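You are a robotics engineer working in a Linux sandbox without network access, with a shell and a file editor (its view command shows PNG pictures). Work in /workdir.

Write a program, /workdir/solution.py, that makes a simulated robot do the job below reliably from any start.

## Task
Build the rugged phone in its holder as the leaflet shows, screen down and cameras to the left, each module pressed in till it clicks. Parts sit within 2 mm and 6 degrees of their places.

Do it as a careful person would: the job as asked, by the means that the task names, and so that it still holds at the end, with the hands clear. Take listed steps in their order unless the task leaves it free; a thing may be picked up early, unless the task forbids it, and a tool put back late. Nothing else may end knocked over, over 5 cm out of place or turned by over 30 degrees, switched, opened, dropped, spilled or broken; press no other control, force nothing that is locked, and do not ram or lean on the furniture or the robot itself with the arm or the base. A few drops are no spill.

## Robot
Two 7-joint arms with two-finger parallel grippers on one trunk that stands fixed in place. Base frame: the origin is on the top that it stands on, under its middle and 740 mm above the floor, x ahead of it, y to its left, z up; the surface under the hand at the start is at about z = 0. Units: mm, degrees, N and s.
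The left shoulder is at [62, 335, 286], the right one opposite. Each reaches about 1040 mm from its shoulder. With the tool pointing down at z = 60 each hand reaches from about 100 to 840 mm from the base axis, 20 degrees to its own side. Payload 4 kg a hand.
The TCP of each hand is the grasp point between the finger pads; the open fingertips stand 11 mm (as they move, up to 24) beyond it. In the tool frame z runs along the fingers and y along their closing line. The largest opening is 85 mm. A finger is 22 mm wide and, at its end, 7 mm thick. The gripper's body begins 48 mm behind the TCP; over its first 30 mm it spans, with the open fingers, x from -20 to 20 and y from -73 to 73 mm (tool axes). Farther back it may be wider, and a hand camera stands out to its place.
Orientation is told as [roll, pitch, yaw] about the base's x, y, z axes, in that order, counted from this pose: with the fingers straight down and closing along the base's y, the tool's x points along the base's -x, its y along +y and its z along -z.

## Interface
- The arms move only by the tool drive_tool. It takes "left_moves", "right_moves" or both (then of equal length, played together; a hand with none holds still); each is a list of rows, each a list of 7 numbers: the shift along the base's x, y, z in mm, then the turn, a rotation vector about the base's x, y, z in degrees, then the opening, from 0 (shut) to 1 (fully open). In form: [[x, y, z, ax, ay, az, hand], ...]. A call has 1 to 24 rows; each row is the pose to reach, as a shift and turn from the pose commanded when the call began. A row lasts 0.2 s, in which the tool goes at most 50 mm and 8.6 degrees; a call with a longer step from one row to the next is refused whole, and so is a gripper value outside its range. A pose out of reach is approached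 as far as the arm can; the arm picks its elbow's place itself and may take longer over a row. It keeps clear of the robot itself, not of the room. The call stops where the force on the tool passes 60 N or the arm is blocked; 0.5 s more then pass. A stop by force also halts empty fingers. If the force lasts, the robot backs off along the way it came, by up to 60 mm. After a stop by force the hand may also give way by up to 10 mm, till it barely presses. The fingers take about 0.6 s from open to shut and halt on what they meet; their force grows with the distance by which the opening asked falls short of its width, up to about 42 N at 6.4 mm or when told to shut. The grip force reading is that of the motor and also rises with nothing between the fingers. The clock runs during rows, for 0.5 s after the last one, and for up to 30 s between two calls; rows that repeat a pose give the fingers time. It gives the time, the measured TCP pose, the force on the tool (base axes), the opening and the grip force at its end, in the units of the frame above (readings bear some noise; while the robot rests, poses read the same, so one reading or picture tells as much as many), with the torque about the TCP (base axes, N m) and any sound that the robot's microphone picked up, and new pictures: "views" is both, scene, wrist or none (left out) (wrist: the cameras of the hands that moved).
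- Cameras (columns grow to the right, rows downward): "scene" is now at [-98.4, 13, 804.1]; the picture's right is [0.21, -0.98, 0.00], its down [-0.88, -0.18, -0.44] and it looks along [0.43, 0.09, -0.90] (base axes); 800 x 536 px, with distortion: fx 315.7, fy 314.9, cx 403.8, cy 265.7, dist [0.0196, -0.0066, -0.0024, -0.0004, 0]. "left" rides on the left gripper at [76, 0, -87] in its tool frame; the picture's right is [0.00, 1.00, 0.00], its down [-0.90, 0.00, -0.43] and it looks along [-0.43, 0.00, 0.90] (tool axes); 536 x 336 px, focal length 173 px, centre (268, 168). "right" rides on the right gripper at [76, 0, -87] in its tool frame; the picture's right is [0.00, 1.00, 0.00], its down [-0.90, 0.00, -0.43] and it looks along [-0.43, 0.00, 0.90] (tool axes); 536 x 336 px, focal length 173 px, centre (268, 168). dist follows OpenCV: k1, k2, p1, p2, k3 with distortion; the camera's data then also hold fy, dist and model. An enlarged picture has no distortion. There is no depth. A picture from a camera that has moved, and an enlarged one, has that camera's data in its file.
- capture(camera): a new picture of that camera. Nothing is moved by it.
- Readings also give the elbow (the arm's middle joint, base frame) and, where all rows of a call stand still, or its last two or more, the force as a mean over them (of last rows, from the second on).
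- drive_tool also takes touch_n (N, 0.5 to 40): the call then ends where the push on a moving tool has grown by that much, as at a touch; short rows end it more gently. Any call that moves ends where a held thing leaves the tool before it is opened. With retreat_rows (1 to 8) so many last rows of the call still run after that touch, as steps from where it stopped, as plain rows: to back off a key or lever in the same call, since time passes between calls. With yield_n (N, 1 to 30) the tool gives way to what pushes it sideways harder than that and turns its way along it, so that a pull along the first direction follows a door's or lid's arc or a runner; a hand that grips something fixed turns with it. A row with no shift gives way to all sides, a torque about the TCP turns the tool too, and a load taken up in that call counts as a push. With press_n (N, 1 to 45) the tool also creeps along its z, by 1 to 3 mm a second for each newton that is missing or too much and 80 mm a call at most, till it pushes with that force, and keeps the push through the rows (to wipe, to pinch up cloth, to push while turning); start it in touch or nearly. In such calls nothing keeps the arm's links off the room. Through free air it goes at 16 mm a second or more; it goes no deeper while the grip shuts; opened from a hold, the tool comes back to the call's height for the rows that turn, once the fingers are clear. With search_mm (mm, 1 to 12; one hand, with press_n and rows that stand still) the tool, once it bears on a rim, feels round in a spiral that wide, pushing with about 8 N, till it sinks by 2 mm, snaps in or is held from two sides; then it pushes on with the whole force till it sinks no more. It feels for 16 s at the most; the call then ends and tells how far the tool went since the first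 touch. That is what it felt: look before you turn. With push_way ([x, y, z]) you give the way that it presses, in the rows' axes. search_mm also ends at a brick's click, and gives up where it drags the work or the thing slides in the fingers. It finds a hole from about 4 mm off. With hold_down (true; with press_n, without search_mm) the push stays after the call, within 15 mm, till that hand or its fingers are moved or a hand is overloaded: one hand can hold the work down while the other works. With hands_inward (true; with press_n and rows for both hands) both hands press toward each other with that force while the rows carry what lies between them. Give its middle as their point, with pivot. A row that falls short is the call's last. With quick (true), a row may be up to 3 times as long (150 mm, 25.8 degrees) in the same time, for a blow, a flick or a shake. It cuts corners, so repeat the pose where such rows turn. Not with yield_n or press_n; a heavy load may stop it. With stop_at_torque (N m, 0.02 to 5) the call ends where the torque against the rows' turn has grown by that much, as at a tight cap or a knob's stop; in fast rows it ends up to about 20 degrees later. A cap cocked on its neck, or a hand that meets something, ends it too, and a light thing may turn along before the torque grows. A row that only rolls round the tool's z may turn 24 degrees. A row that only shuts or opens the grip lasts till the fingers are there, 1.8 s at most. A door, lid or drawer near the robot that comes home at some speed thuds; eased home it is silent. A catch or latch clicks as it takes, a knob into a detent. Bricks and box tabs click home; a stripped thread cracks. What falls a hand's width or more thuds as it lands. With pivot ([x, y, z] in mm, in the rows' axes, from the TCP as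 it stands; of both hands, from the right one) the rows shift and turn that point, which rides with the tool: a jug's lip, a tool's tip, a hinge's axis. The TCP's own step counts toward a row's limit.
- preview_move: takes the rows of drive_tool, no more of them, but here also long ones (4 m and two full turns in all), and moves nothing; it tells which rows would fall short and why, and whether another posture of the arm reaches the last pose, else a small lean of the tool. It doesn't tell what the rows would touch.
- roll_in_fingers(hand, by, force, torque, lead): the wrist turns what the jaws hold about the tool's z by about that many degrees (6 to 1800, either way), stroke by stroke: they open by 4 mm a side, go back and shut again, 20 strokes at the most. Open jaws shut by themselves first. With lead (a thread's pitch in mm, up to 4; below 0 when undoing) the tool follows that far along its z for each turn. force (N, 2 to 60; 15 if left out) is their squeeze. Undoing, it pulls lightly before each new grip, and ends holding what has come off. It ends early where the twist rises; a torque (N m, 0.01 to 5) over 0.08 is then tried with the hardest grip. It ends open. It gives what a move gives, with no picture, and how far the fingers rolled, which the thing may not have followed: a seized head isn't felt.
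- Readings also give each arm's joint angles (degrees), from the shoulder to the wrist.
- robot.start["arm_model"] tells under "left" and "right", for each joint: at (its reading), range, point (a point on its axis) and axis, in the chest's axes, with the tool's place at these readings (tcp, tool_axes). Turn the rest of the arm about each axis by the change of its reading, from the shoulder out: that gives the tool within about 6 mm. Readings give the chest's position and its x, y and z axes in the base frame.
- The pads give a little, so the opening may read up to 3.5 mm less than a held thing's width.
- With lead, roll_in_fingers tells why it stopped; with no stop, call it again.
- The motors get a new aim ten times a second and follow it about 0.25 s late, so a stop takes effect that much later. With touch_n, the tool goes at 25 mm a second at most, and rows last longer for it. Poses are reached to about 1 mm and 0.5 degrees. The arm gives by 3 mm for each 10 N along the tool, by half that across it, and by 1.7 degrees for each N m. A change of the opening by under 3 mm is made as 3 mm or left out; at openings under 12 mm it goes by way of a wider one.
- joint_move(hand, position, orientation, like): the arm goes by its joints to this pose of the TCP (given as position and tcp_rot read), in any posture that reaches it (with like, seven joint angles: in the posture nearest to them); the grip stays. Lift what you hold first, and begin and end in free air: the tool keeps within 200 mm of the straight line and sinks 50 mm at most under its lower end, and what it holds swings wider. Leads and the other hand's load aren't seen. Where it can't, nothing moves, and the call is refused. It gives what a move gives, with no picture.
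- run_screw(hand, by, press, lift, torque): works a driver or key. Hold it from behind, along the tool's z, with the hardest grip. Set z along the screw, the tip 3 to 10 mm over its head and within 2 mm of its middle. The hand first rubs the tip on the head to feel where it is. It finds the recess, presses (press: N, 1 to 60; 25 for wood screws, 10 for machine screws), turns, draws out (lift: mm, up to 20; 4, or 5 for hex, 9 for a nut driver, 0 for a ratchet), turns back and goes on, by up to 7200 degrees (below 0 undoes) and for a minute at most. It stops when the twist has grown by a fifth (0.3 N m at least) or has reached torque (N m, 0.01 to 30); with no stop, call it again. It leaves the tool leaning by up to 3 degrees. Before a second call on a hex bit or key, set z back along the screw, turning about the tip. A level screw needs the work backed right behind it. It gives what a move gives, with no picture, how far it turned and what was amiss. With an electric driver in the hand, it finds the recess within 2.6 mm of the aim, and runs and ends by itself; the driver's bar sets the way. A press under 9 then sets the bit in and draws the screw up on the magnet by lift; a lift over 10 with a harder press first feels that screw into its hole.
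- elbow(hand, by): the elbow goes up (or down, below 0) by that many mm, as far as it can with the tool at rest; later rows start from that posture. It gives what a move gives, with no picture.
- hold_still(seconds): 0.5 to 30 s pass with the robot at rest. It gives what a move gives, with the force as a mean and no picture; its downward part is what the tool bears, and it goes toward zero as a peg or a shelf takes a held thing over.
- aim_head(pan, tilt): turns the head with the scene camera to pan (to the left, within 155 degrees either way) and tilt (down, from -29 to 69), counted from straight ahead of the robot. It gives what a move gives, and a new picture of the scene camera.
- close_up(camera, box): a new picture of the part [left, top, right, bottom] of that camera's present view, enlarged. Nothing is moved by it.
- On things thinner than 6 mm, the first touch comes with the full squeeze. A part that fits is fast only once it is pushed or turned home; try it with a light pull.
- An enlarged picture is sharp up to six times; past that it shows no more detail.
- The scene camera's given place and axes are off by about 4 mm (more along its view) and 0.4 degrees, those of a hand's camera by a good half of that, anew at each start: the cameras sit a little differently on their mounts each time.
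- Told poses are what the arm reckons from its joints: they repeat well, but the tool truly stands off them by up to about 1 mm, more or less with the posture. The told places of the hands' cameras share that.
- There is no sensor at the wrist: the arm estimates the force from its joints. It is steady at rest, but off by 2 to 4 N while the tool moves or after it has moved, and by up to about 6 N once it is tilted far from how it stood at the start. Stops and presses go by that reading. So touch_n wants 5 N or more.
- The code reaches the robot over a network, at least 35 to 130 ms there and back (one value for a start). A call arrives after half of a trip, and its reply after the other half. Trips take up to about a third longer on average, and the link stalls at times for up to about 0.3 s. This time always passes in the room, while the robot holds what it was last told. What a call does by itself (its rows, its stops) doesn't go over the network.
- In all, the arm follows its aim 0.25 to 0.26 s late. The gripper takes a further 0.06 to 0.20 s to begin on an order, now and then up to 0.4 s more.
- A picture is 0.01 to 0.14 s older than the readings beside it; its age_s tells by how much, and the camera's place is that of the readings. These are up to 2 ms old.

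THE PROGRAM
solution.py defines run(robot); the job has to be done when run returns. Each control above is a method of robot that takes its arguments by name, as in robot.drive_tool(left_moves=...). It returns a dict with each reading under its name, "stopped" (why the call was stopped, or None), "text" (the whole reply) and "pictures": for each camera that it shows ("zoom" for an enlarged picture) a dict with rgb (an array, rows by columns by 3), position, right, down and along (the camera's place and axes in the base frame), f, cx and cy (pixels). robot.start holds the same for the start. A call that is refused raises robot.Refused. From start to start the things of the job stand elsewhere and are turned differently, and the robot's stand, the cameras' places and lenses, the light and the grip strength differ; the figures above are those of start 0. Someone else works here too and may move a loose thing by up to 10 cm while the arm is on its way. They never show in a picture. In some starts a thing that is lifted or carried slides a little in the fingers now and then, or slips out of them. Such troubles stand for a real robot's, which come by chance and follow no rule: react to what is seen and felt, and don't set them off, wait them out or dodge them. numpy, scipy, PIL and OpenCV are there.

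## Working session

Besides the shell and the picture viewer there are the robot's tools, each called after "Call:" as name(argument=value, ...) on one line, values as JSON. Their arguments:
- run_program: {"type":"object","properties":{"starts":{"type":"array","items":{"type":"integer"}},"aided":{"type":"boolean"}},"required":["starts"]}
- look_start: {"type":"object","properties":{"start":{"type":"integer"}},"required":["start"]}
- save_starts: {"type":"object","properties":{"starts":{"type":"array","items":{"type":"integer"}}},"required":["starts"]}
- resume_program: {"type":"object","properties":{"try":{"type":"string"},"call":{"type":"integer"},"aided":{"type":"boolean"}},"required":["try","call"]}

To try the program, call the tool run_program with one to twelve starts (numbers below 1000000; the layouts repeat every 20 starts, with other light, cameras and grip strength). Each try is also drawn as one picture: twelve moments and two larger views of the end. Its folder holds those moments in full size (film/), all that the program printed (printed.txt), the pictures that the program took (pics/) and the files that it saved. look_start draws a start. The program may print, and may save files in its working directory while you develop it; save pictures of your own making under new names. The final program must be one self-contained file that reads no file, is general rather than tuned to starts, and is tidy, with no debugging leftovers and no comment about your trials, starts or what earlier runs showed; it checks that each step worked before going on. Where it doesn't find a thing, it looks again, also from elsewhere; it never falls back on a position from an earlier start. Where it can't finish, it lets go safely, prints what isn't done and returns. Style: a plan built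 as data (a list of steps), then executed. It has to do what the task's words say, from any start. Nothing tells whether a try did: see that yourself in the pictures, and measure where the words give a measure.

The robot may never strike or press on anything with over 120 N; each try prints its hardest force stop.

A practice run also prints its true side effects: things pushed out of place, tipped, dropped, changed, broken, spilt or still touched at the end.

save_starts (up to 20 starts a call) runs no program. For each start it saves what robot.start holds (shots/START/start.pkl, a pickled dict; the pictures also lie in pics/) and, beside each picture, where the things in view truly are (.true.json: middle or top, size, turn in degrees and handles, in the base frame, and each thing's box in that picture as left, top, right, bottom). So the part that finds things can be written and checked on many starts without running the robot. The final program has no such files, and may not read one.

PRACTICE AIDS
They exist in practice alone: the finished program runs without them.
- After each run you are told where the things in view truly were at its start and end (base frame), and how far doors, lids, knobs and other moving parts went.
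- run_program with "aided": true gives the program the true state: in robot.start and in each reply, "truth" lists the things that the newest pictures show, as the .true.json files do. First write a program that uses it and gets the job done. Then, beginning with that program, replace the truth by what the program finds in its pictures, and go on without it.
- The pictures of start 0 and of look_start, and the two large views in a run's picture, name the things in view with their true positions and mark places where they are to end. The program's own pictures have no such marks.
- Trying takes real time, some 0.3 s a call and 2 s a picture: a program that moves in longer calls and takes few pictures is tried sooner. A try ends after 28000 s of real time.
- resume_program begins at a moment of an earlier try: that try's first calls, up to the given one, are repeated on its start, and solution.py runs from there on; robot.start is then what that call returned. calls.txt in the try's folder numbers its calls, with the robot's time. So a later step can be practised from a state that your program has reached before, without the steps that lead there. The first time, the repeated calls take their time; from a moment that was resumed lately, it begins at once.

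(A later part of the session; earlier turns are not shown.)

```bash
cd /workdir && cat src/5_arm.py src/6_plan.py
```

```text
# ---------------------------------------------------------------- the arms

FULL_OPENING = 85.0
FINGERS_DOWN = np.diag([-1.0, 1.0, -1.0])
UPPER_ARM, FOREARM, WRIST_BEHIND_TCP = 420.8, 314.3, 309.5
WRIST_RANGE = (247.0, 722.0)
TWIST_SLACK = 25.0
TRAVEL_HEIGHT = 125.0


def tool_pose(position, yaw, lean=(0, 0)):
    """The tool pointing down, turned by yaw and then leant about its own x and y."""
    return Pose(position, turn((0, 0, yaw)) @ FINGERS_DOWN @ turn((*lean, 0)))


def yaw_and_lean(pose):
    """The reverse of tool_pose."""
    down = np.array([0, 0, -1.0]) @ pose.R
    axis = np.cross(down, (0, 0, 1))
    lean = axis * np.degrees(np.arctan2(np.linalg.norm(axis), down[2])) / max(np.linalg.norm(axis), 1e-9)
    return Pose(R=pose.R @ turn(-lean) @ FINGERS_DOWN).yaw, lean[:2]


def up(pose, height):
    return pose.shifted((0, 0, height))


def at_height(pose, z):
    return Pose((*pose.p[:2], z), pose.R)


def beyond_reach(wrists):
    """How much too near or too far these places of a wrist are, counted from its shoulder."""
    distances = np.linalg.norm(wrists, axis=-1)
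    return np.abs(distances - np.clip(distances, *WRIST_RANGE))


def camera_pose(picture):
    axes = np.column_stack([picture["right"], picture["down"], picture["along"]])
    return Pose(picture["position"], Rotation.from_matrix(axes).as_matrix())


class Arm:
    """One arm with its gripper and its hand camera."""

    def __init__(self, robot, side):
        self.robot, self.side = robot, side
        self.reading = robot.start
        self.aim, self.opening_aim = self.pose, FULL_OPENING
        self.parked = False
        model = robot.start["arm_model"][side]
        self.shoulder = np.array([*model["point"][0][:2], model["point"][1][2]]) + robot.start["chest position"]
        self.swing_sign, self.roll_sign = np.sign(model["axis"][0][2]), np.sign(model["axis"][6][2])
        self.wide_picture = robot.start["pictures"][side]
        self.mount = self.pose.inverse() @ camera_pose(self.wide_picture)
        self.told_mounts = {}
        self.clicked = False

    @property
    def pose(self):
        angles = self.reading[self.side + "_tcp_rot"]
        return Pose(self.reading[self.side + "_position"],
                    Rotation.from_euler("xyz", angles, degrees=True).as_matrix() @ FINGERS_DOWN)

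    @property
    def opening(self):
        return self.reading[self.side + "_opening"]

    @property
    def push(self):
        return self.reading[self.side + "_wrist_force"][2]

    def holds(self, width):
        return self.reading[self.side + "_finger_force"] > 8 and -2.5 < self.opening - width < 2

    # ---- reach

    def wrist(self, pose):
        return pose.apply((0, 0, -WRIST_BEHIND_TCP)) - self.shoulder

    def within_reach(self, pose):
        """The pose, leant about the fingertips by no more than it takes to be reached."""
        x, y, _ = self.wrist(pose)
        axis = np.array([-y, x, 0]) / np.hypot(x, y) * np.sign(np.mean(WRIST_RANGE) - np.hypot(x, y))
        tips, leans = pose.apply((0, 0, tip_reach(10))), np.outer(np.arange(0, 30, 0.5), axis)
        wrists = tips - self.shoulder + turn(leans) @ (self.wrist(pose) + self.shoulder - tips)
        return pose.turned_about(tips, leans[beyond_reach(wrists).argmin()])

    def polar(self, pose):
        """A pose as the wrist's radius and bearing from the shoulder, height, twist and lean.

        The last joint runs from end to end as the twist goes from 0 to 360.
        """
        x, y, _ = self.wrist(pose)
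        bearing = np.degrees(np.arctan2(y, x))
        yaw, lean = yaw_and_lean(pose)
        return np.r_[np.hypot(x, y), bearing, pose.p[2], (yaw - bearing) % 360, lean]

    def from_polar(self, radius, bearing, height, twist, *lean):
        R = tool_pose((0, 0, 0), twist + bearing, lean).R
        position = self.shoulder + turn((0, 0, bearing))[:, 0] * radius + WRIST_BEHIND_TCP * R[:, 2]
        return Pose((*position[:2], height), R)

    def upright_posture(self, pose):
        """The joint angles that reach a pose with the elbow straight above the line to the wrist."""
        radius, bearing, _, twist = self.polar(pose)[:4]
        wrist = self.wrist(pose)
        bend = np.arccos(np.clip((wrist @ wrist - UPPER_ARM ** 2 - FOREARM ** 2) / (2 * UPPER_ARM * FOREARM), -1, 1))
        lift = np.arctan2(radius, wrist[2]) - np.arctan2(FOREARM * np.sin(bend), UPPER_ARM + FOREARM * np.cos(bend))
        lift, bend = np.degrees([lift, bend])
        return [self.swing_sign * bearing, lift, 0, bend, 0, 180 - lift - bend, self.roll_sign * (twist - 180)]

    def path_to(self, target, stride, least=1):
        """Poses along an arc round the shoulder, which stays in reach where both of its ends are."""
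        start, end = self.polar(self.aim), self.polar(target)
        by_joint = 180 + self.roll_sign * self.reading[self.side + "_joint angles"][6]
        start[3] = by_joint + wrap(start[3] - by_joint)
        short_way = start[3] + wrap(end[3] - start[3])
        if -TWIST_SLACK < short_way < 360 + TWIST_SLACK or abs(short_way - start[3]) < 10:
            end[3] = short_way
        change = end - start
        length = max(np.linalg.norm(target.p - self.aim.p), np.radians(abs(change[1])) * max(start[0], end[0]))
        angle = abs(change[1] + change[3]) + np.linalg.norm(change[4:])
        count = max(int(max(length / stride, angle / 7.5)) + 1, least)
        return [self.from_polar(*(start + change * k / count)) for k in range(1, count + 1)]

    # ---- motion

    def drive(self, poses, opening=None, **options):
        """Plays poses as rows; the aim is what the robot was last told."""
        self.opening_aim = self.opening_aim if opening is None else float(np.clip(opening, 0, FULL_OPENING))
        rows = [[*map(float, pose.p - self.aim.p), *map(float, turn_vector(pose.R @ self.aim.R.T)),
                 self.opening_aim / FULL_OPENING] for pose in poses]
        self.reading = self.robot.drive_tool(**{self.side + "_moves": rows}, **options)
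        self.aim = poses[-1]
        heard = str(self.reading.get("heard") or "")
        if "snap" in heard or "pop" in heard:
            self.clicked = heard.rfind("snap") > heard.rfind("pop")
        if self.reading["stopped"] or "out of reach" in self.reading["text"]:
            self.aim = self.pose
            raise Trouble(f"the {self.side} arm did not finish a move: {self.reading['stopped'] or 'out of reach'}")

    def follow(self, poses, opening=None, **options):
        self.parked = False
        poses = [*poses, poses[-1]]
        for first in range(0, len(poses), 20):
            self.drive(poses[first:first + 20], opening, **options)

    def go(self, target, opening=None, stride=30.0, **options):
        self.follow(self.path_to(target, stride), opening, **options)

    def settle(self, target):
        """Eases onto a pose with small bobs that free the joints, and makes up for what it misses by."""
        aim = self.aim
        for _ in range(4):
            self.drive([up(aim, height) for height in (2, 0, 1.2, 0, 0.6, 0, 0)])
            miss = target.p - self.pose.p
            if np.linalg.norm(miss[:2]) < 0.35 and abs(miss[2]) < 0.45:
                break
            aim = aim.shifted(np.clip(0.7 * miss, -0.6, 0.6))

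    def feel_down(self, target):
        """The height at which the tool comes to rest on its way to a pose, with at most a light push."""
        self.drive([target] * 4)
        return self.pose.p[2]

    def set_opening(self, opening):
        self.drive([self.aim] * 3, opening)

    def travel(self, target):
        """Takes the empty hand to a pose high over the table, into the upright posture."""
        if self.aim.p[2] < TRAVEL_HEIGHT - 5:
            self.go(self.within_reach(at_height(self.aim, TRAVEL_HEIGHT)))
        angles = Rotation.from_matrix(target.R @ FINGERS_DOWN).as_euler("xyz", degrees=True)
        self.parked = False
        try:
            self.reading = self.robot.joint_move(hand=self.side, position=target.p.tolist(), orientation=angles.tolist(),
                                                 like=[float(angle) for angle in self.upright_posture(target)])
        except self.robot.Refused:
            self.go(target)
            return
        self.aim = target
        if self.reading["stopped"]:
            self.aim = self.pose
            raise Trouble(f"the {self.side} arm did not finish a move: {self.reading['stopped']}")

    def park(self):
        """Up and out of the other arm's way, with the camera looking down on the table."""
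        if not self.parked:
            self.travel(self.from_polar(290, -5 * np.sign(self.shoulder[1]), 510, 180, 0, 0))
            self.parked = True

    # ---- the hand camera

    def finger_blinds(self):
        """Boxes round the fingers and the palm, in the tool frame."""
        gap, tip = self.opening / 2, tip_reach(self.opening)
        boxes = [((0, 0, -75), (21, 75, 28))]
        for side in SIGNS:
            boxes += [((0, side * (gap + 3.5), tip - 20), (11.3, 3.8, 20.3)),
                      ((0, side * (gap + 12), tip - 42), (14, 10, 30)),
                      ((0, side * (0.85 * gap + 22), -35), (20, 0.15 * gap + 20, 22))]
        return [(Pose(middle), np.array(half)) for middle, half in boxes]

    def look(self, points):
        """An enlarged picture that holds these points."""
        wide = View(self.wide_picture, self.pose @ self.mount)
        pixels = np.clip(wide.project(np.asarray(points, float)), 0, wide.size)
        low, high = pixels.min(0), pixels.max(0)
        size = wide.size * np.clip(np.max((high - low) / wide.size), 1 / 6, 1)
        corner = np.clip((low + high - size) / 2, 0, wide.size - size)
        picture = self.robot.close_up(camera=self.side, box=np.r_[corner, corner + size].tolist())["pictures"]["zoom"]
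        self.told_mounts[self.reading["time_s"]] = self.pose.inverse() @ camera_pose(picture)
        tool = camera_pose(picture) @ mean_pose(self.told_mounts.values()).inverse()
        return View(picture, tool @ self.mount, tool, [(tool @ pose, half) for pose, half in self.finger_blinds()])

    def scan(self, centre, reach, tile):
        """Pictures that between them cover a rectangle of the table, none much larger than the tile."""
        counts = np.ceil(2 * np.asarray(reach) / tile).astype(int)
        half = reach / counts
        corners = np.array([(i, j) for i in SIGNS for j in SIGNS]) * (half + 10)
        return [self.look(np.c_[centre - reach + half * (2 * np.array(cell) + 1) + corners, np.full(4, 15.0)])
                for cell in np.ndindex(*counts)]

    def calibrate(self):
        """Finds out how the camera sits on the hand, by looking at the fingers."""
        views, openings = [], []
        for opening in (13, 43, FULL_OPENING):
            self.set_opening(opening)
            view = self.look(self.pose.apply(pad_edges(self.opening)[0] * (1.6, 1.15, 1.15)))
            view.camera = self.mount
            views.append(view)
            openings.append(self.opening)
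        mount, support = calibrate_mount(views, openings)
        if support < 0.6:
            raise Trouble(f"the {self.side} camera does not show its fingers")
        self.mount = mount


# ---------------------------------------------------------------- the plan

@dataclass(frozen=True)
class Hold:
    """A way to grip a part."""
    closing: str            # the axis of the part along which the fingers close
    width: float            # its width there
    top: float              # its height there
    at: tuple = (0, 0)      # where the middle of the fingers is
    bite: float = 3.9       # how far down its sides the fingertips go

    def tool(self, flip, pitch=0):
        """The tool in the frame of the part. Pitched, with the camera up, it grips with its pads' lower corners."""
        slope = np.tan(np.radians(abs(pitch)))
        to_corner = min(PAD_HALF_WIDTH, 0.4 * self.bite / (slope + 1e-9))
        middle = tool_pose((*self.at, self.top - self.bite + 0.5 * to_corner * slope),
                           flip + (90 if self.closing == "u" else 0), (0, pitch))
        return middle @ Pose((np.sign(pitch) * (PAD_HALF_WIDTH - to_corner), 0, -tip_reach(self.width)))


@dataclass(frozen=True)
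class Step:
    """One part to be fitted."""
    part: str
    title: str
    seat: tuple             # where its foot belongs, in the frame of the phone
    holds: tuple            # the ways to grip it, the usual one first
    press: tuple            # where the shut fingertips press its top, clear of its neighbours
    clicks: bool = True

    @property
    def model(self):
        return MODELS[self.part]

    @property
    def touch(self):
        """The shut fingertips on the point that is pressed."""
        return Hold(self.holds[0].closing, 0, self.press[2], self.press[:2], bite=0)


def either_way(length, width, top, at=(0, 0)):
    return Hold("u", length, top, at), Hold("v", width, top)


PLAN = [
    Step("frame", "screen frame", (0, 0, 0), (Hold("v", 64, 4, bite=7),), (10, 0, 4), clicks=False),
    Step("antenna", "antenna block", (-67.5, 17.5, 4), either_way(8, 11, 5), (0, 0, 5)),
    Step("earpiece", "earpiece", (-67.5, 0, 4), either_way(8, 14, 5), (0, -3, 5)),
    Step("motor", "coin motor", (-67.5, -18, 4), either_way(9, 9, 4.1), (0, -4.5, 4.2)),
    Step("board", "main board", (-35.5, 0, 4), (Hold("v", 52, 2.1, (9, 0)), Hold("u", 47.5, 3.4, (0, -14))), (4, 1, 6)),
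    Step("speaker", "loudspeaker", (58.5, -13, 4), either_way(21, 22, 5.2), (0, 0, 6)),
    Step("charge", "charge board", (58.5, 13, 4), either_way(21, 22, 2.1), (3, 0, 5.5)),
    Step("card", "card module", (-31.5, -17, 6), either_way(14, 12, 4.1, (0, -2)), (0, -3.5, 4)),
    Step("shield", "copper shield", (-31.5, 17, 6), either_way(14, 12, 4.1, (0, 3.5)), (0, 4.5, 4)),
    Step("small", "small camera", (-51, 16, 6), either_way(9, 9, 5.1), (0, 0, 6.2)),
    Step("medium", "medium camera", (-51, 0, 6), either_way(11, 11, 5.6), (0, -3, 6.7)),
    Step("large", "large camera", (-51, -17, 6), either_way(13, 13, 6.1), (0, -3, 7.2)),
    Step("cell", "cell", (18, 0, 4), either_way(52, 48, 5.7)[::-1], (0, 0, 6.2)),
    Step("ribbon", "bridge ribbon", (18.25, 12, 6), (Hold("v", 9, 7.7),), (0, 0, 7.7)),
    Step("link", "power link", (-10.5, -14, 6), (Hold("v", 10, 7, (-6, 0)),), (-5, 0, 7.1)),
    Step("coil", "charging coil", (24, -10, 10), either_way(26, 22, 2.5, (0, -2)), (0, 0, 3)),
    Step("cover", "back cover", (0, 0, 4), (Hold("v", 64, 12, bite=6),), (0, 0, 12)),
    Step("grip", "finger grip", (28, 0, 16), either_way(50, 18, 4.1)[::-1], (0, 0, 4)),
    Step("reader", "fingerprint reader", (-24, 0, 16), either_way(12, 12, 4.1)[::-1], (0, 0, 4)),
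    Step("window", "camera window", (-51, 0, 16), either_way(18, 50, 4.1), (0, 0, 4.2)),
]
```

```bash
cd /workdir && sed -n 1,290p src/7_job.py
```

```text
# ---------------------------------------------------------------- the table

TABLE_CENTRE, TABLE_REACH = np.array([300.0, 90.0]), np.array([300.0, 600.0])
WIDE_TILE, FINE_TILE, NEAR_TILE = (600, 800), (150, 250), (125, 125)
HOVER, STEP_BACK = 18.0, 45.0
PITCHES = (0, -4, 4, -8, 8, -13, 13, -18, 18, -24, 24, -30, 30)
CARRY_CLEARANCE, CARRY_MARGIN, CARRY_STRIDE, CARRY_CLIMB = 9.0, 8.0, 12.0, 8.0
GOOD_SUPPORT = 0.6


class Missing(Trouble):
    """A part is not where it was thought to be."""


def stepped_back(pose):
    """The tool drawn back so that its camera is nearly over what was under the fingers."""
    offset = pose.R @ (76, 0, -111) * (1, 1, 0)
    return pose.shifted(-offset * max(0.4, 1 - 31 / np.linalg.norm(offset)))


@dataclass(frozen=True)
class Grasp:
    """A hand on a loose part."""
    arm: Arm
    hold: Hold
    flip: float
    pitch: float
    tool: Pose = None       # in the frame of the part
    opening: float = 0.0    # on the way down

    @property
    def way(self):
        return self.arm, self.hold, self.flip

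    @property
    def usual(self):
        return self.hold.tool(self.flip, self.pitch)

    @property
    def pinch(self):
        """The middle of the grip at the fingertips, in the tool frame."""
        return self.usual.inverse().apply((*self.hold.at, self.hold.top - self.hold.bite))


class Table:
    """What is known of the things on the table, and how to get at them."""

    def __init__(self, arms):
        self.arms = arms
        self.columns = np.array([arm.shoulder[:2] for arm in arms] + [(0, 0)])
        self.mats, self.stands, self.places = [], {}, {}
        self.phone = None
        self.built = moved(FACES["holder"], (0, 0, -BED_HEIGHT))

    def seat_of(self, step):
        return self.phone @ Pose(step.seat)

    def relief(self, centre, reach=130.0, step=0.25):
        return Relief([*[(pose, [face]) for pose, face in self.mats],
                       *[(pose, stand_faces(name)) for name, pose in self.stands.items()],
                       (self.phone, self.built),
                       *[(pose, FACES[name]) for name, pose in self.places.items()]], centre, reach, step)

    def like_phone(self, model, pose):
        """Of the poses in which a part looks the same, the one that is turned most like the phone."""
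        return pose @ Pose.level(0, 0, 0, wrap(pose.yaw - self.phone.yaw, model.symmetry) + self.phone.yaw - pose.yaw)

    # ---- finding things

    def nearest_arms(self, point):
        return sorted(self.arms, key=lambda arm: np.linalg.norm(arm.shoulder[:2] - point[:2]))

    def is_taken(self, point):
        """Whether a loose thing is known to lie there."""
        return any(np.all(np.abs(pose.inverse().apply(point)[:2]) < MODELS[name].half)
                   for name, pose in self.places.items())

    def hits(self, names, areas, foot=STAND_HEIGHT):
        """The places that look like these things, the likeliest first. An area is pictures, centre and reach."""
        found = [(score, name, pose) for name in names for views, centre, reach in areas
                 for score, pose in candidates(MODELS[name], views,
                                               np.r_[centre, 0 if name in ("holder", "cover") else foot], reach)]
        return sorted([hit for hit in found if hit[0] > 0.3], key=lambda hit: -hit[0])

    def note(self, names, areas):
        for _, name, pose in self.hits(names, areas):
            if name not in self.places and not self.is_taken(pose.p):
                self.places[name] = pose

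    def halves(self, tile):
        """Each half of the table, as its arm sees it from high up."""
        for arm in self.arms:
            arm.park()
        reach = TABLE_REACH * (1, 0.62)
        centres = [TABLE_CENTRE + (0, np.sign(arm.shoulder[1])) * (TABLE_REACH - reach) for arm in self.arms]
        return [(arm.scan(centre, reach, tile), centre, reach) for arm, centre in zip(self.arms, centres)]

    def survey(self):
        halves = self.halves(WIDE_TILE)
        self.note(["holder", "frame", "cover"], halves)
        self.mats = blue_mats([view for views, *_ in halves for view in views], TABLE_CENTRE, TABLE_REACH)
        boxes = [(pose.p[:2], np.abs(pose.R[:2, :2]) @ face.half) for pose, face in self.mats]
        self.note([step.part for step in PLAN if step.part not in ("frame", "cover")],
                  [(self.nearest_arms(centre)[0].scan(centre, reach, FINE_TILE), centre, reach) for centre, reach in boxes])
        if "holder" not in self.places:
            self.note(["holder"], self.halves(FINE_TILE))
        if "holder" not in self.places:
            raise Trouble("the holder is not to be seen")
        holder = self.places.pop("holder")
        self.phone = Pose.level(*holder.p[:2], BED_HEIGHT, wrap(holder.yaw + 90, 180) - 90)
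        self.stands = dict(self.places)

    def bring(self, arm, pose, opening):
        """Takes an empty hand to a pose, with the other arm out of the way."""
        for other in self.arms:
            if other is not arm:
                other.park()
        if np.linalg.norm(arm.aim.p - pose.p) > 1.5 * STEP_BACK or (arm.aim.R.T @ pose.R)[0, 0] < 0.9:
            arm.travel(arm.within_reach(at_height(pose, max(pose.p[2], TRAVEL_HEIGHT))))
        arm.go(arm.within_reach(pose), opening)
        arm.set_opening(opening)

    def look_down_on(self, point, height, reach, choice):
        """Pictures of what is round a point, from the easiest of many vantages or from a later choice."""
        vantages = [(arm, stepped_back(tool_pose((*point[:2], height), yaw)))
                    for arm in self.arms for yaw in range(0, 360, 30)]
        arm, vantage = sorted(vantages, key=lambda option: self.awkwardness(*option))[choice]
        self.bring(arm, vantage, FULL_OPENING)
        return [(arm.scan(point[:2], np.full(2, reach), NEAR_TILE), point[:2], np.full(2, reach))]

    def sightings(self, step, near):
        """Where a part may be: close to where it last was, further round, anywhere, and so again from elsewhere."""
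        for choice in (0, 4):
            for height, reach in ((170, 50.0), (300, 120.0), (None, None)):
                if near is None or height is None:
                    hits = self.hits([step.part], self.halves(FINE_TILE))
                else:
                    ground = np.median(self.relief(near, 20.0, 2.0).map)
                    hits = self.hits([step.part], self.look_down_on(near, height, reach, choice), ground)
                yield from [pose for score, _, pose in hits
                            if not self.is_taken(pose.p) and score > (0.35 if choice else 0.45)][:3]

    # ---- choosing a hand

    def awkwardness(self, arm, pose):
        """How much a pose leans, strains the wrist, or nears the robot's columns and the leaflet."""
        reached = arm.within_reach(pose)
        lean = np.linalg.norm(turn_vector(reached.R.T @ pose.R))
        radius, _, _, twist = arm.polar(reached)[:4]
        hand = reached.apply([(95, 0, -87), *[(30 * i, 65 * j, -60) for i in SIGNS for j in SIGNS]])
        body = reached.apply([(0, 0, -100), (0, 0, -WRIST_BEHIND_TCP)])
        links = np.linspace(arm.shoulder, arm.shoulder + arm.wrist(reached), 12)
        to_mast = np.linalg.norm(links[:, :2], axis=1).min()
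        behind = self.phone.inverse().apply(hand)[:, 1].max()
        return (5 * lean + abs(radius - 430) / 50 + abs(twist - 180) / 60 + max(0, abs(twist - 180) - 135)
                + 3 * max(0, 70 - self.to_columns(hand).min()) + 3 * max(0, 122 - self.to_columns(body).min())
                + 3 * max(0, 100 - to_mast) + max(0, behind - 130))

    def to_columns(self, points):
        return np.linalg.norm(points[..., None, :2] - self.columns, axis=-1).min(-1)

    def vantage(self, arm, tool):
        """Where to look from on the way to a pose: with the camera over the spot, or else from one side."""
        back, aside = stepped_back(tool), [tool.shifted(side * STEP_BACK * tool.R[:, 1]) for side in SIGNS]
        return min([back, *aside], key=lambda pose: self.awkwardness(arm, pose) + 25 * (pose is not back))

    def best_grasp(self, step, part, failed, favourite=None):
        """The grasp that gets the fingertips well down the part's sides, in an easy posture at both ends."""
        seat = self.seat_of(step)
        round_part, round_seat = self.relief(part.p), self.relief(seat.p)

        def strain(grasp):
            ends = [pose @ grasp.usual for pose in (part, seat)]
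            return (sum(self.awkwardness(grasp.arm, end)
                        + min(10, 0.5 * self.awkwardness(grasp.arm, stepped_back(up(end, HOVER)))) for end in ends)
                    + 1.2 * abs(grasp.pitch) + 20 * (grasp.hold is not step.holds[0]) - 10 * (grasp.way == favourite)
                    + sum(10 * (grasp.hold is other.hold) + 20 * (grasp.way == other.way) for other in failed))

        grasps = [Grasp(*choice) for choice in product(self.arms, step.holds, (0, 180), PITCHES)]
        best, least = None, np.inf
        for base, grasp in sorted(zip(map(strain, grasps), grasps), key=lambda option: option[0]):
            hold, usual = grasp.hold, grasp.arm.within_reach(part @ grasp.usual)
            along = np.cross(usual.R[:, 1], -part.R[:, 2])
            for gap in (10, 6, 3.5) if base < least else ():
                soles = finger_soles(hold.width, hold.width + gap)
                for offset in (0, -3, 3, -6, 6, -9, 9, -12, 12) if abs(grasp.pitch) < 10 else (0, -2, 2):
                    tool = usual.shifted(offset * along)
                    rise = max(0, -round_part.clearance(tool.apply(soles)))
                    tool = part.inverse() @ up(tool, rise)
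                    fall = max(1.1, -round_seat.clearance((seat @ tool).apply(soles)))
                    lack = max(0, 3.5 - (hold.bite - rise))
                    cost = base + 25 * lack + 3 * rise + 2 * fall + 0.08 * offset ** 2 + 50 / gap
                    if cost < least:
                        best, least = replace(grasp, tool=tool, opening=hold.width + gap), cost
        return best

    # ---- carrying

    def way_over_flat_ground(self, arm, model, start, end):
        """A way for a held part that keeps clear of edges and other things, so that a slip does little harm."""
        relief = self.relief((start + end) / 2, np.abs(end - start).max() / 2 + 100, 4.0)
        wrists = relief.points - start + arm.wrist(arm.aim)
        behind = self.phone.inverse().apply(relief.points)[..., 1]
        costs = (1 + 0.4 * np.minimum(relief.within(min(model.radius, 30) + 6, cv2.MORPH_GRADIENT), 10)
                 + 0.08 * (relief.within(28, cv2.MORPH_DILATE) - relief.map) + 0.3 * beyond_reach(wrists)
                 + np.maximum(0, 130 - self.to_columns(relief.points)) + 0.2 * np.maximum(0, behind - 45))
        return relief.cheapest_way(costs, start, end)

    def low_path(self, arm, model, held, place):
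        """The tool's poses that lift a held part and take it over a place, never higher than it has to be."""
        start = arm.aim @ held
        way = self.way_over_flat_ground(arm, model, start.p, place.p)
        count = int(np.linalg.norm(np.diff(way, axis=0), axis=1).sum() / CARRY_STRIDE) + 1
        turns = arm.path_to(place @ held.inverse(), np.inf, count)
        poses = [arm.aim] + [arm.within_reach(Pose((*point, place.p[2] + CARRY_CLEARANCE), pose.R @ held.R) @ held.inverse())
                             for pose, point in zip(turns, spaced_evenly(way, len(turns)))]
        relief = self.relief((start.p + place.p) / 2, np.abs(place.p - start.p).max() / 2 + 200, 1.0)
        relief.map = relief.within(CARRY_MARGIN, cv2.MORPH_DILATE)
        load = np.vstack([held.apply(model.footprint()), finger_soles(arm.opening, arm.opening)])
        heights = np.array([pose.p[2] + CARRY_CLEARANCE - relief.clearance(pose.apply(load)) for pose in poses])
        heights[0] = max(heights[0], arm.aim.p[2] + CARRY_CLEARANCE)
        rows = np.arange(len(poses))
        heights = np.max(heights - CARRY_CLIMB * np.abs(rows - rows[:, None]), axis=1)
        poses = [at_height(pose, height) for pose, height in zip(poses, heights)]
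        return arm.path_to(poses[0], CARRY_CLIMB) + poses

    def free_spot(self, arm, model, near):
        """The nearest flat place with room for a part and the fingers."""
        relief = self.relief(near, 260.0, 4.0)
        points = relief.points
        wrists = points + (0, 0, WRIST_BEHIND_TCP + 25) - arm.shoulder
        costs = (np.linalg.norm(points - near, axis=2) + 200 * relief.within(model.radius + 30, cv2.MORPH_GRADIENT)
                 + 5 * np.maximum(0, np.abs(np.linalg.norm(wrists, axis=2) - 470) - 150)
                 + 5 * np.maximum(0, 190 - self.to_columns(points))
                 + 5 * np.maximum(0, self.phone.inverse().apply(points)[..., 1] - 20))
        return points.reshape(-1, 3)[costs.argmin()]

    # ---- close looks

    def inspect(self, step, grasp, guess):
        """The pose of a loose part, from two close looks. The hand ends over it."""
        arm, model, tool = grasp.arm, step.model, grasp.usual
        guess = Pose.level(*guess.p, guess.yaw)
        stand = self.stands.get(step.part)
        relief = self.relief(guess.p)
        height = max(guess.p[2], relief.under(guess.apply(grid(np.arange(-70, 71, 3), 2))).max() - 10) + HOVER
        self.bring(arm, self.vantage(arm, at_height(guess, height + 8) @ tool), grasp.hold.width + 10)
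        views = [arm.look(model.corners(guess, 14))]
        fine = max(0.35, model.size / 70)
        turns = np.linspace(-10, 10, 5) * min(1, 30 / model.radius) if model.symmetry > 1 else np.zeros(1)
        score, pose = search(model, views, guess.p, 14, guess.yaw + turns, fine)[0]
        self.log("first", step, arm, views, pose, score)
        if score < 0.4:
            raise Missing("it is not where it was seen")
        arm.go(arm.within_reach(at_height(pose, height) @ tool))
        views.append(arm.look(model.corners(pose, 14)))
        pose, support = fit_anyhow(model, pose, views, 20)
        self.log("second", step, arm, views, pose, support)
        at_stand = stand is not None and np.linalg.norm((stand.p - pose.p)[:2]) < 6 and pose.tilt < 5
        if at_stand and support > GOOD_SUPPORT and pose.p[2] < stand.p[2] - 4:
            del self.stands[step.part]
            at_stand, relief = False, self.relief(guess.p)
        if support < GOOD_SUPPORT or relief.clearance(pose.apply(model.footprint(0.3))) < -2.8:
            raise Missing("what lies there is something else")
        if at_stand:
            pose = self.stands[step.part] = levelled(pose, (0, 0, model.level), views[1], stand.p[2])
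        elif np.radians(pose.tilt) * model.radius < 0.8:
            heights = relief.under(pose.apply(model.footprint()))
            foot = heights[np.abs(heights - pose.p[2]).argmin()]
            pose = levelled(pose, (0, 0, model.level), views[1], foot if abs(foot - pose.p[2]) < 2 else pose.p[2])
        return pose

    def sight_phone(self, step, grasp):
        """Measures the phone with two looks, in the posture in which the part will be set down."""
        arm, phone = grasp.arm, Model(self.built)
        tool = up(self.seat_of(step), HOVER) @ grasp.usual
        outline = self.phone.apply([(80 * i, 35 * j, z) for i in SIGNS for j in SIGNS for z in (0, 14)])
        self.bring(arm, self.vantage(arm, tool), FULL_OPENING)
        views = [arm.look(outline)]
        arm.go(arm.within_reach(tool))
        views.append(arm.look(outline))
        pose = self.phone
        if step is PLAN[0]:
            found = search(MODELS["holder"], views[:1], up(pose, -BED_HEIGHT).p, 12, pose.yaw + np.linspace(-4, 4, 9), 1)
            pose = up(found[0][1], BED_HEIGHT)
        pose, _ = fit_level(phone, pose, views[0], 3, (1, 1, 0.6, 0.3, 0.3, 1))
        pose, support = fit_height(phone, pose, views, 2, (1, 1, 1, 0.3, 0.3, 1))
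        self.log("phone", step, arm, views, pose, support, model=phone)
        if support < GOOD_SUPPORT:
            raise Trouble("the phone does not look as it should")
```

```bash
cd /workdir && sed -n 290,560p src/7_job.py; cat src/9_debug.py
```

```text
            raise Trouble("the phone does not look as it should")
        self.phone = levelled(pose, step.seat, views[0], BED_HEIGHT)

    def log(self, *args, **more):
        pass


# ---------------------------------------------------------------- fitting a part

ATTEMPTS = 12
RELEASE_HEIGHT, PROUD = 1.5, 1.0
ON_SEAT, ASKEW, NEAR_SEAT = 1.3, 3.5, 5.0
PRESS_DEPTHS = (3, 6, 9, 12, 15, 18, 21, 24, 27)
PRESS_LIMIT = 47.0


class Fitting:
    """The work on one step of the plan."""

    def __init__(self, table, step):
        self.table, self.step, self.model = table, step, step.model
        self.guess = table.places.pop(step.part, None)
        self.last_seen = self.guess and self.guess.p
        self.sightings = None
        self.grasp = self.sighted = self.held = None
        self.failed, self.nudges = [], 0

    @property
    def arm(self):
        return self.grasp.arm

    @property
    def seat(self):
        return self.table.seat_of(self.step)

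    def carry_out(self):
        attempts = 0
        while attempts < ATTEMPTS:
            if self.guess is None:
                self.look_again()
            try:
                return self.attempt()
            except Missing as trouble:
                print(f"{self.step.title}: {trouble}")
                self.guess = None
            except Trouble as trouble:
                print(f"{self.step.title}: {trouble}")
                attempts += 1
                self.free_hand()
        raise Trouble("it could not be fitted")

    def look_again(self):
        self.sightings = self.sightings or self.table.sightings(self.step, self.last_seen)
        self.guess = next(self.sightings, None)
        if self.guess is None:
            raise Trouble("it is not to be seen")

    def attempt(self):
        with self.blaming_the_grasp():
            part = self.locate()
        if self.model.gap(part, self.seat) > NEAR_SEAT or part.tilt > 15 or self.nudges >= 2:
            self.nudges = 0
            with self.blaming_the_grasp():
                self.pick(part)
                self.place()
            part = self.look_at_seat()
        while self.model.gap(part, self.seat) > ON_SEAT or abs(wrap(part.yaw - self.seat.yaw)) > ASKEW:
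            if self.nudges >= 2:
                raise Trouble("it lies beside its seat")
            self.nudge(part)
            part = self.look_at_seat()
        self.press()
        self.table.built += moved(self.model.faces, self.step.seat)

    @contextmanager
    def blaming_the_grasp(self):
        """Makes another grasp likelier next time, unless the part was missing or has only slipped."""
        try:
            yield
        except Trouble as trouble:
            if not isinstance(trouble, Missing) and (self.held is None or self.arm.holds(self.grasp.hold.width)):
                self.failed.append(self.grasp)
            raise

    def locate(self):
        """Chooses a grasp, and measures the phone and the part with the hand turned that way."""
        table, step = self.table, self.step
        part = table.like_phone(self.model, self.guess)
        self.grasp = table.best_grasp(step, part, self.failed, self.sighted)
        for _ in range(3):
            if self.grasp.way != self.sighted:
                table.sight_phone(step, self.grasp)
                self.sighted = self.grasp.way
            part = table.inspect(step, self.grasp, part)
            self.guess, self.last_seen, self.sightings = part, part.p, None
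            self.grasp = table.best_grasp(step, part, self.failed, self.sighted)
            if self.grasp.way == self.sighted:
                return part
        raise Trouble("there is no clear way to take it")

    # ---- from where it lies to its seat

    def pick(self, part):
        """Grips the part."""
        arm, hold, opening = self.arm, self.grasp.hold, self.grasp.opening
        tool = part @ self.grasp.tool
        above = tool.shifted(part.R[:, 2] * (self.model.top + 5))
        arm.go(arm.within_reach(at_height(above, max(above.p[2], arm.aim.p[2]))), opening)
        arm.go(arm.within_reach(above))
        arm.go(tool, touch_n=12)
        if self.table.relief(part.p).clearance(tool.apply(finger_soles(hold.width, opening))) < 1.2:
            sag = tip_reach(hold.width) - tip_reach(opening)
            floor = arm.feel_down(up(tool, -sag - 1.5))
            tool = at_height(tool, max(tool.p[2], floor + sag + 0.4))
            arm.drive([tool] * 2)
        arm.settle(tool)
        if np.linalg.norm(arm.pose.p - tool.p) > 2:
            raise Trouble("the hand does not get down to it")
        arm.set_opening(hold.width - 4)
        self.table.log("gripped", self.step, arm, extra=(part.inverse() @ arm.pose, hold.closing, self.grasp.pitch, opening))
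        if not arm.holds(hold.width):
            raise Trouble("the fingers missed it")
        held = arm.pose.inverse() @ part
        roll = np.degrees(np.arcsin(held.R[1, 2]))
        self.held = Pose(held.p, turn((-roll, 0, 0)) @ held.R)

    def carry_over(self, place):
        self.arm.follow(self.table.low_path(self.arm, self.model, self.held, place))

    def look_in_hand(self):
        """Measures the part between the fingers. Returns how far it has moved there."""
        arm, before = self.arm, self.held
        if not arm.holds(self.grasp.hold.width):
            raise Trouble("it slipped out of the fingers")
        view = arm.look(self.model.corners(arm.pose @ before, 10))
        held, support = fit_in_hand(self.model, before, view, self.grasp.pinch)
        self.table.log("in hand", self.step, arm, [view], view.tool @ held, support, before.inverse() @ held)
        if support < GOOD_SUPPORT - 0.1:
            raise Trouble("it cannot be made out between the fingers")
        self.held = held
        return np.linalg.norm(self.model.corners(held) - self.model.corners(before), axis=1).mean()

    def over(self, place, height):
        """The tool's pose for holding the part over a place."""
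        return self.arm.within_reach(up(place, height) @ self.held.inverse())

    def lowest_over(self, place):
        """The lowest pose over a place at which the fingers can open."""
        width = self.grasp.hold.width
        soles = self.over(place, 0).apply(finger_soles(width, width + 5))
        return self.over(place, max(RELEASE_HEIGHT, 0.4 - self.table.relief(place.p).clearance(soles)))

    def place(self):
        """Takes the part over its seat, sees how it sits in the fingers, and lets go just above the seat."""
        arm = self.arm
        self.carry_over(self.seat)
        self.look_in_hand()
        for _ in range(4):
            release = self.lowest_over(self.seat)
            arm.go(at_height(release, max(arm.aim.p[2], release.p[2] + 5)), stride=10)
            arm.go(up(release, 5), stride=8)
            arm.go(release, stride=2.5)
            arm.settle(release)
            self.table.log("down", self.step, arm, extra=(release.inverse() @ arm.pose, release.p[2] - self.over(self.seat, 0).p[2]))
            if self.look_in_hand() < 0.7:
                break
            arm.go(up(arm.aim, 6))
        self.let_go(self.seat)

    def let_go(self, place):
        self.arm.set_opening(self.grasp.hold.width + 5)
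        self.held, self.guess, self.last_seen = None, place, place.p
        self.arm.go(self.arm.within_reach(up(self.arm.aim, HOVER - 2)), stride=8)

    def free_hand(self):
        """After a trouble, sets down what is still held and lifts the hand clear."""
        arm = self.arm
        if self.held is not None and arm.holds(self.grasp.hold.width):
            part = arm.pose @ self.held
            place = Pose.level(*self.table.free_spot(arm, self.model, part.p), part.yaw)
            try:
                self.carry_over(place)
                arm.go(self.lowest_over(place), touch_n=10)
            except Trouble as trouble:
                print(f"{self.step.title}: {trouble}")
            if arm.holds(self.grasp.hold.width):
                return self.let_go(arm.pose @ self.held)
        if self.held is not None:
            self.held, self.guess, self.last_seen = None, None, (arm.pose @ self.held).p
        if arm.opening_aim > 0:
            arm.set_opening(max(arm.opening, self.grasp.hold.width + 3.5))
        arm.go(arm.within_reach(at_height(arm.aim, max(arm.aim.p[2], 85))), stride=10)

    # ---- on the seat

    def look_at_seat(self):
        """The pose of the part on its seat, or on the rim round it."""
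        model, middle = self.model, (0, 0, self.model.level)
        view = self.arm.look(model.corners(self.seat, 6))
        resting = up(self.seat, PROUD if self.step.clicks else 0)
        pose, support = fit_level(model, resting, view, 4.5, (1, 1, 0.4, 2, 2, 3))
        pose = slid_to_height(pose, middle, view, resting.p[2] + model.level)
        self.table.log("seated", self.step, self.arm, [view], pose, support, self.seat.inverse() @ pose)
        if support < GOOD_SUPPORT or model.gap(pose, self.seat) > NEAR_SEAT:
            raise Trouble("it has not landed on its seat")
        return pose

    def touching(self, part):
        """The tool with its shut fingertips on the point that is pressed."""
        poses = [Pose.level(*part.p, part.yaw) @ self.step.touch.tool(flip) for flip in (0, 180)]
        return self.arm.within_reach(min(poses, key=lambda pose: self.table.awkwardness(self.arm, pose)
                                         - 10 * pose.R[:, 0] @ self.arm.aim.R[:, 0]))

    def nudge(self, part):
        """Drags the part from the rim onto its seat with a light touch."""
        arm, start = self.arm, self.touching(part)
        end = at_height(self.seat, part.p[2]) @ Pose.level(*part.p, part.yaw).inverse() @ start
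        self.nudges += 1
        arm.go(arm.within_reach(up(start, 12)), 0)
        arm.go(up(start, -2.5), stride=4)
        arm.go(up(end, -2.5), stride=0.8)
        arm.go(arm.within_reach(up(end, 12)), stride=5)
        arm.go(arm.within_reach(up(end, HOVER)), 30)

    def press(self):
        """Presses the part with the shut fingertips, harder and harder, till it clicks."""
        arm, touch = self.arm, self.touching(self.seat)
        arm.go(arm.within_reach(up(touch, 12)), 0)
        arm.go(up(touch, 3))
        rest, last = arm.push, not self.step.clicks
        for depth in PRESS_DEPTHS[0 if self.step.clicks else 1:]:
            arm.drive([up(touch, -depth)] * 2)
            self.table.log("press", self.step, arm, extra=(touch.inverse() @ arm.pose, arm.push - rest))
            if last or arm.push - rest > PRESS_LIMIT:
                break
            last = arm.clicked
        arm.go(arm.within_reach(up(touch, 12)), stride=5)
        if self.step.clicks and not arm.clicked:
            self.nudges += 1
            raise Trouble("it did not click")


def run(robot):
    arms, to_do = [Arm(robot, side) for side in ("left", "right")], list(PLAN)
    table = Table(arms)
    try:
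        for arm in arms:
            arm.park()
            arm.calibrate()
        table.survey()
        while to_do:
            for arm in arms:
                arm.clicked = False
            Fitting(table, to_do[0]).carry_out()
            to_do.pop(0)
    except Trouble as trouble:
        print(f"Stopped at the {to_do[0].title}: {trouble}. Not fitted:", ", ".join(step.title for step in to_do))
    for arm in arms:
        arm.park()


# ---- DEBUG
import pickle, time as _time, traceback as _tb
np.set_printoptions(precision=2, suppress=True, linewidth=200)
_F=open('log.txt','w'); _T0=_time.time(); _PRESS=[]; _CALLS=[0]
def _p(*a):
    if _PRESS: _F.write('\n'); _PRESS.clear()
    _F.write(' '.join(map(str,a))+'\n'); _F.flush()
_print=print
def print(*a): _p('PRINT',*a)
def _pack(v): return dict(png=cv2.imencode('.png',v.rgb)[1],f=v.f,cx=v.centre[0],cy=v.centre[1],p=v.camera.p,R=v.camera.R,blinds=[(b.p,b.R,h) for b,h in v.blinds])
def _s(x):
    if isinstance(x,Pose):
        r=turn_vector(x.R); return '[%.2f %.2f %.2f | %.1f %.1f %.1f]'%(*x.p,*r) if np.linalg.norm(r)<90 else '[%.2f %.2f %.2f | t%.1f]'%(*x.p,180-x.tilt)
    if isinstance(x,tuple): return ' '.join(map(_s,x))
    if isinstance(x,float): return '%.2f'%x
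    return str(x)
def _log(self,tag,step,arm,views=(),pose=None,support=None,extra=None,model=None):
    r=arm.reading
    if tag=='press':
        _F.write(('%s press [%.1f %.1f] '%(step.part,*extra[0].p[:2]) if _PRESS[-1:]!=[step.part] else '')+'%.1f:%.0f%s '%(extra[0].p[2],extra[1],r.get('heard') or '')); _PRESS.append(step.part); return
    _p(f"{r['time_s']:.0f}",step.part,tag,arm.side[0],
       '' if pose is None else '(%.1f %.1f %.2f y%.1f t%.1f) s=%.2f'%(*pose.p,pose.yaw,pose.tilt,support),'' if extra is None else _s(extra),
       '' if views else 'w%.1f g%.0f F%s'%(arm.opening,r[arm.side+'_finger_force'],np.round(r[arm.side+'_wrist_force']).astype(int)))
    if views:
        with open('views.pkl','ab') as f:
            pickle.dump(dict(t=r['time_s'],tag=tag,part=step.part,side=arm.side,views=[_pack(v) for v in views],p=pose.p,R=pose.R,support=support,tool=(views[-1].tool.p,views[-1].tool.R),opening=arm.opening,faces=[tuple(vars(x).values()) for x in (model or step.model).faces]),f)
Table.log=_log
_survey=Table.survey
def _survey2(self):
    _survey(self)
    _p('survey',round(_time.time()-_T0),'phone',_s(self.phone),len(self.mats),len(self.places),{n:(*np.round(p.p[:2]).astype(int).tolist(),round(p.yaw)) for n,p in self.places.items()})
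Table.survey=_survey2
_hits=Table.hits
def _hits2(self,names,areas,*a):
    with open('scans.pkl','ab') as f: pickle.dump(dict(names=names,areas=[([_pack(v) for v in V],c,r) for V,c,r in areas]),f)
    out=_hits(self,names,areas,*a)
    if len(names)==1: _p('HITS',names[0],[(*np.round(p.p[:2]).astype(int).tolist(),round(p.yaw),round(c,2)) for c,n,p in out[:4]])
    return out
Table.hits=_hits2
_P=lambda x:(x.p,x.R)
_init=Fitting.__init__
def _init2(self,table,step):
    pickle.dump(dict(call=_CALLS[0],phone=_P(table.phone),places={n:_P(x) for n,x in table.places.items()},stands={n:_P(x) for n,x in table.stands.items()},
        mats=[(_P(p),tuple(vars(f).values())) for p,f in table.mats],start={k:v for k,v in table.arms[0].robot.start.items()},
        arms=[dict(aim=_P(a.aim),mount=_P(a.mount),opening_aim=a.opening_aim,told={k:_P(v) for k,v in a.told_mounts.items()},parked=a.parked,reading={k:v for k,v in a.reading.items() if k!='pictures'}) for a in table.arms]),open(f'state_{step.part}.pkl','wb'))
    _p('==',step.part,'call',_CALLS[0],'real',round(_time.time()-_T0))
    _init(self,table,step)
Fitting.__init__=_init2
RESUME=None
_run=run
def run(robot):
    state=None
    if RESUME:
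        state=pickle.load(open(RESUME[0],'rb')); _CALLS[0]=state['call']
        k=[s.part for s in PLAN].index(RESUME[1]); done=[s.part for s in PLAN[:k]]
        def restore(self):
            Arm.park=_park
            self.phone=Pose(*state['phone']); self.places={n:Pose(*x) for n,x in state['places'].items()}; self.stands={n:Pose(*x) for n,x in state['stands'].items()}
            self.mats=[(Pose(*p),Face(*f)) for p,f in state['mats']]
            for a,d in zip(self.arms,state['arms']):
                a.aim=Pose(*d['aim']); a.mount=Pose(*d['mount']); a.opening_aim=d['opening_aim']; a.told_mounts={k:Pose(*v) for k,v in d['told'].items()}; a.parked=d['parked']; a.reading=d['reading']
            for s in PLAN[:k]: self.built+=moved(s.model.faces,s.seat)
        Table.survey=restore; _park=Arm.park; Arm.park=Arm.calibrate=lambda self:None
        _co=Fitting.carry_out
        Fitting.__init__=lambda self,table,step: setattr(self,'step',step) if step.part in done else _init2(self,table,step)
        Fitting.carry_out=lambda self: None if self.step.part in done else _co(self)
    class Spy:
        start=state['start'] if state else robot.start
        def __getattr__(self,k):
            v=getattr(robot,k)
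            if k=='Refused' or not callable(v): return v
            def call(**a):
                _CALLS[0]+=1
                try: r=v(**a)
                except robot.Refused as e:
                    _p('REFUSED',k,str(e)[:200]); raise
                names=[f.name for f in _tb.extract_stack()]
                if k=='preview_move': return r
                if r.get('stopped') or 'reach' in r['text'] or 'short' in r['text']: _p('STOPPED',r.get('time_s'),k,names[-6:-1],str(r['stopped'])[:70] if r['stopped'] else r['text'].split('\n')[-1][:200],[np.round(r[h+'_position']) for h in('left','right') if r[h+'_position'][2]<300])
                if r.get('heard') and (r['heard']!='snap' or 'press' not in names): _p('HEARD',r['heard'],'call',_CALLS[0],names[-5:-1])
                return r
            return call
    _run(Spy()); _p('END real',round(_time.time()-_T0))
```

```bash
cd /workdir && cat dev/lib.py dev/sum.py dev/scanshow.py dev/rect.py dev/show.py; ls runs | tail -30; ls runs/023_start34* | head -50; nproc; free -g
```

```text
import glob,pickle,sys
for _f in sorted(glob.glob('/workdir/src/[0-4]_*.py')): exec(compile(open(_f).read(),_f,'exec'))
from vis import save,mont
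np.set_printoptions(precision=2, suppress=True, linewidth=170)
def toldcam(p): return Pose(p['position'],np.c_[p['right'],p['down'],p['along']])
def toolof(p): return Pose(p['tcp'],p['R'])
def overlay(v,P,scale=1,col=(255,0,255)):
    im=cv2.resize(v.rgb,None,fx=scale,fy=scale,interpolation=cv2.INTER_CUBIC)
    for q in v.project(P)*scale:
        if abs(q).max()<5000: cv2.circle(im,(int((q[0]-.5)*16),int((q[1]-.5)*16)),14,col,-1,cv2.LINE_AA,4)
    return im
def mounts(S):
    M={}
    for h in('left','right'):
        F=S['fingers_'+h]; told=toolof(F[0]).inverse()@toldcam(F[0])
        V=[View(p,told) for p in F]
        M[h],sup=calibrate_mount(V,[p['w'] for p in F])
        d=told.inverse()@M[h]
        print(h,'told',told.p,'fit',M[h].p,turn_vector(d.R),sup)
    return M
def unpack(d): return View(d,Pose(d['p'],d['R']),None,[(Pose(p,R),h) for p,R,h in d['blinds']])
def unpack2(d): return View(dict(d,rgb=cv2.imdecode(d['png'],1)),Pose(d['p'],d['R']),None,[(Pose(p,R),h) for p,R,h in d['blinds']])
def records(run,name='views.pkl'):
    path=glob.glob(f'/workdir/runs/{run}*/{name}')[0]; out=[]
    with open(path,'rb') as f:
        while True:
            try: out.append(pickle.load(f))
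            except EOFError: return out
def crop(v,im,P,scale,m=14):
    q=v.project(P)*scale; lo=np.clip(q.min(0)-m*scale,0,None).astype(int); hi=(q.max(0)+m*scale).astype(int)
    return im[lo[1]:hi[1],lo[0]:hi[0]]
"""sum.py RUNPREFIX: anomalies per run"""
import sys,glob,re
for d in sorted(sum([glob.glob(f'/workdir/runs/{a}*') for a in sys.argv[1:]],[])):
    L=open(d+'/log.txt').read().split('\n'); parts=[l.split()[1] for l in L if l.startswith('== ')]
    snaps=sum('snap' in l for l in L)
    print('##',d.split('/')[-1],len(parts),'parts',snaps,'snaps',[l for l in L if l.startswith('END')] or 'NO END')
    seen={}
    for l in L:
        if l.startswith('== '): seen={}
        show=l.startswith(('PRINT','STOPPED','HEARD','REFUSED','HITS','DROP'))
        m=re.search(r'\[(\S+) (\S+) (\S+) \| (\S+) (\S+) (\S+)\]',l); s=re.search(r's=(\S+)',l)
        if m and (' in hand ' in l or ' seated ' in l):
            v=[abs(float(x)) for x in m.groups()]
            show|=max(v[:2])>(1.5 if ' in hand ' in l else 1.1) or max(v[3:])>3.5
        if s and float(s.group(1))<0.62 and ' first ' not in l: show=True
        if l.startswith('survey') and ' 2 20 {' not in l: l=l[:l.index('{')]; show=True
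        if 'left the tool' in l:
            if l.startswith('PRINT'): continue
            l='SLIP '+l.split()[1]+' '+l[l.index('['):l.index(']')+1].replace("'",'')+l[l.rindex('[array'):]
        l=l.split(' Not fitted')[0].replace("'",'').replace('array','')
        key=re.sub(r'[-\d.]+','',l)[:60]; seen[key]=seen.get(key,0)+1
        if show and seen[key]<=3: print('  ',l[:150])
from lib import *
ims=[];names=[]
for spec in sys.argv[1:]:
    run,k,x,y,reach=spec.split(':'); S=records(run,'scans.pkl')[int(k)]; c=np.array([float(x),float(y),10]); best=None
    for V,_,_ in S['areas']:
        for v in map(unpack2,V):
            q=v.project(c); m=np.minimum(q,v.size-q).min()
            if best is None or m>best[0]: best=(m,v,q)
    _,v,q=best; r=float(reach)*v.pixels_per_mm(c)
    M=np.array([[180/r,0,180-q[0]*180/r],[0,180/r,180-q[1]*180/r]])
    ims.append(cv2.warpAffine(v.rgb,M,(360,360),flags=cv2.INTER_CUBIC)); names.append(spec+' %.1f'%v.pixels_per_mm(c))
mont(ims,min(4,len(ims)),'../pics/a.png',names)
"""rect.py RUN part:tag:index:z:reach ... rectified with mm grid"""
from lib import *
ims=[];names=[]
for spec in sys.argv[1:]:
    run,part,tag,k,z,reach=spec.split(':'); z=float(z); reach=float(reach)
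    r=[r for r in records(run) if r['part']==part and r['tag']==tag][int(k)]
    v=unpack2(r['views'][-1]); pose=Pose(r['p'],r['R']); N=720; s=2*reach/N
    g=(np.arange(N)+.5)*s-reach
    P=np.stack(np.broadcast_arrays(g[None],-g[:,None],z),-1)
    q=(v.project(pose.apply(P))-.5).astype(np.float32)
    im=cv2.remap(v.rgb,q[...,0],q[...,1],cv2.INTER_CUBIC)
    im=np.clip(255*(im/255.)**.7,0,255).astype(np.uint8)
    st=2 if reach<16 else 5
    for t in range(-int(reach//st)*st,int(reach)+1,st):
        c=int((t+reach)/s); cv2.line(im,(c,0),(c,8),(255,0,0)); cv2.putText(im,str(t),(c-6,22),0,.4,(255,0,0)); cv2.line(im,(0,N-c),(8,N-c),(255,0,0)); cv2.putText(im,str(t),(10,N-c+4),0,.4,(255,0,0))
    for p in MODELS[part].edges[0]:
        if abs(p[2]-z)<.5: cv2.circle(im,(int((p[0]+reach)/s),int((reach-p[1])/s)),2,(255,0,255),-1)
    ims.append(im); names.append(spec)
mont(ims,2,'../pics/a.png',names)
from lib import *
run=sys.argv[1]; ims=[];names=[]
R=records(run); S=int(sys.argv[2])
for spec in sys.argv[3:]:
    part,tag,*opt=spec.split(':')
    for r in R:
        if part in(r['part'],'*') and r['tag'].startswith(tag):
            m=Model([Face(*f) for f in r['faces']]) if r['tag']=='phone' else MODELS[r['part']]; pose=Pose(r['p'],r['R'])
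            for v in map(unpack2,r['views'][-1:] if 'l' in opt else r['views']):
                try: P=pose.apply(visible_edges(m,pose,v)[0])
                except Trouble: P=pose.apply(m.edges[0])
                im=overlay(v,P if 'n' not in opt else P[:0],2)
                if 'f' not in opt: im=crop(v,im,m.corners(pose),2,22)
                k=S/max(im.shape[:2]); ims.append(cv2.resize(im,None,fx=k,fy=k,interpolation=cv2.INTER_AREA if k<1 else cv2.INTER_CUBIC)); names.append(f"{r['part']} {r['tag']} {r['support']:.2f}")
mont(ims,min(len(ims),max(1,1500//S)),'../pics/a.png',names)
011_start3
012_start15
013_start15
014_start15
015_start15
016_start15
017_start0
017_start1
017_start3
017_start9
018_start0
019_start0
020_start0
021_start0
022_start0
022_start1
022_start3
022_start9
023_start22
023_start24
023_start25
023_start26
023_start27
023_start28
023_start30
023_start31
023_start32
023_start33
023_start34
023_start37
calls.txt
film
film.png
log.txt
pics
printed.txt
scans.pkl
solution.py
state_antenna.pkl
state_board.pkl
state_card.pkl
state_charge.pkl
state_earpiece.pkl
state_frame.pkl
state_motor.pkl
state_shield.pkl
state_speaker.pkl
views.pkl
2
               total        used        free      shared  buff/cache   available
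Mem:               3           0           3           0           0           3
Swap:              0           0           0
```

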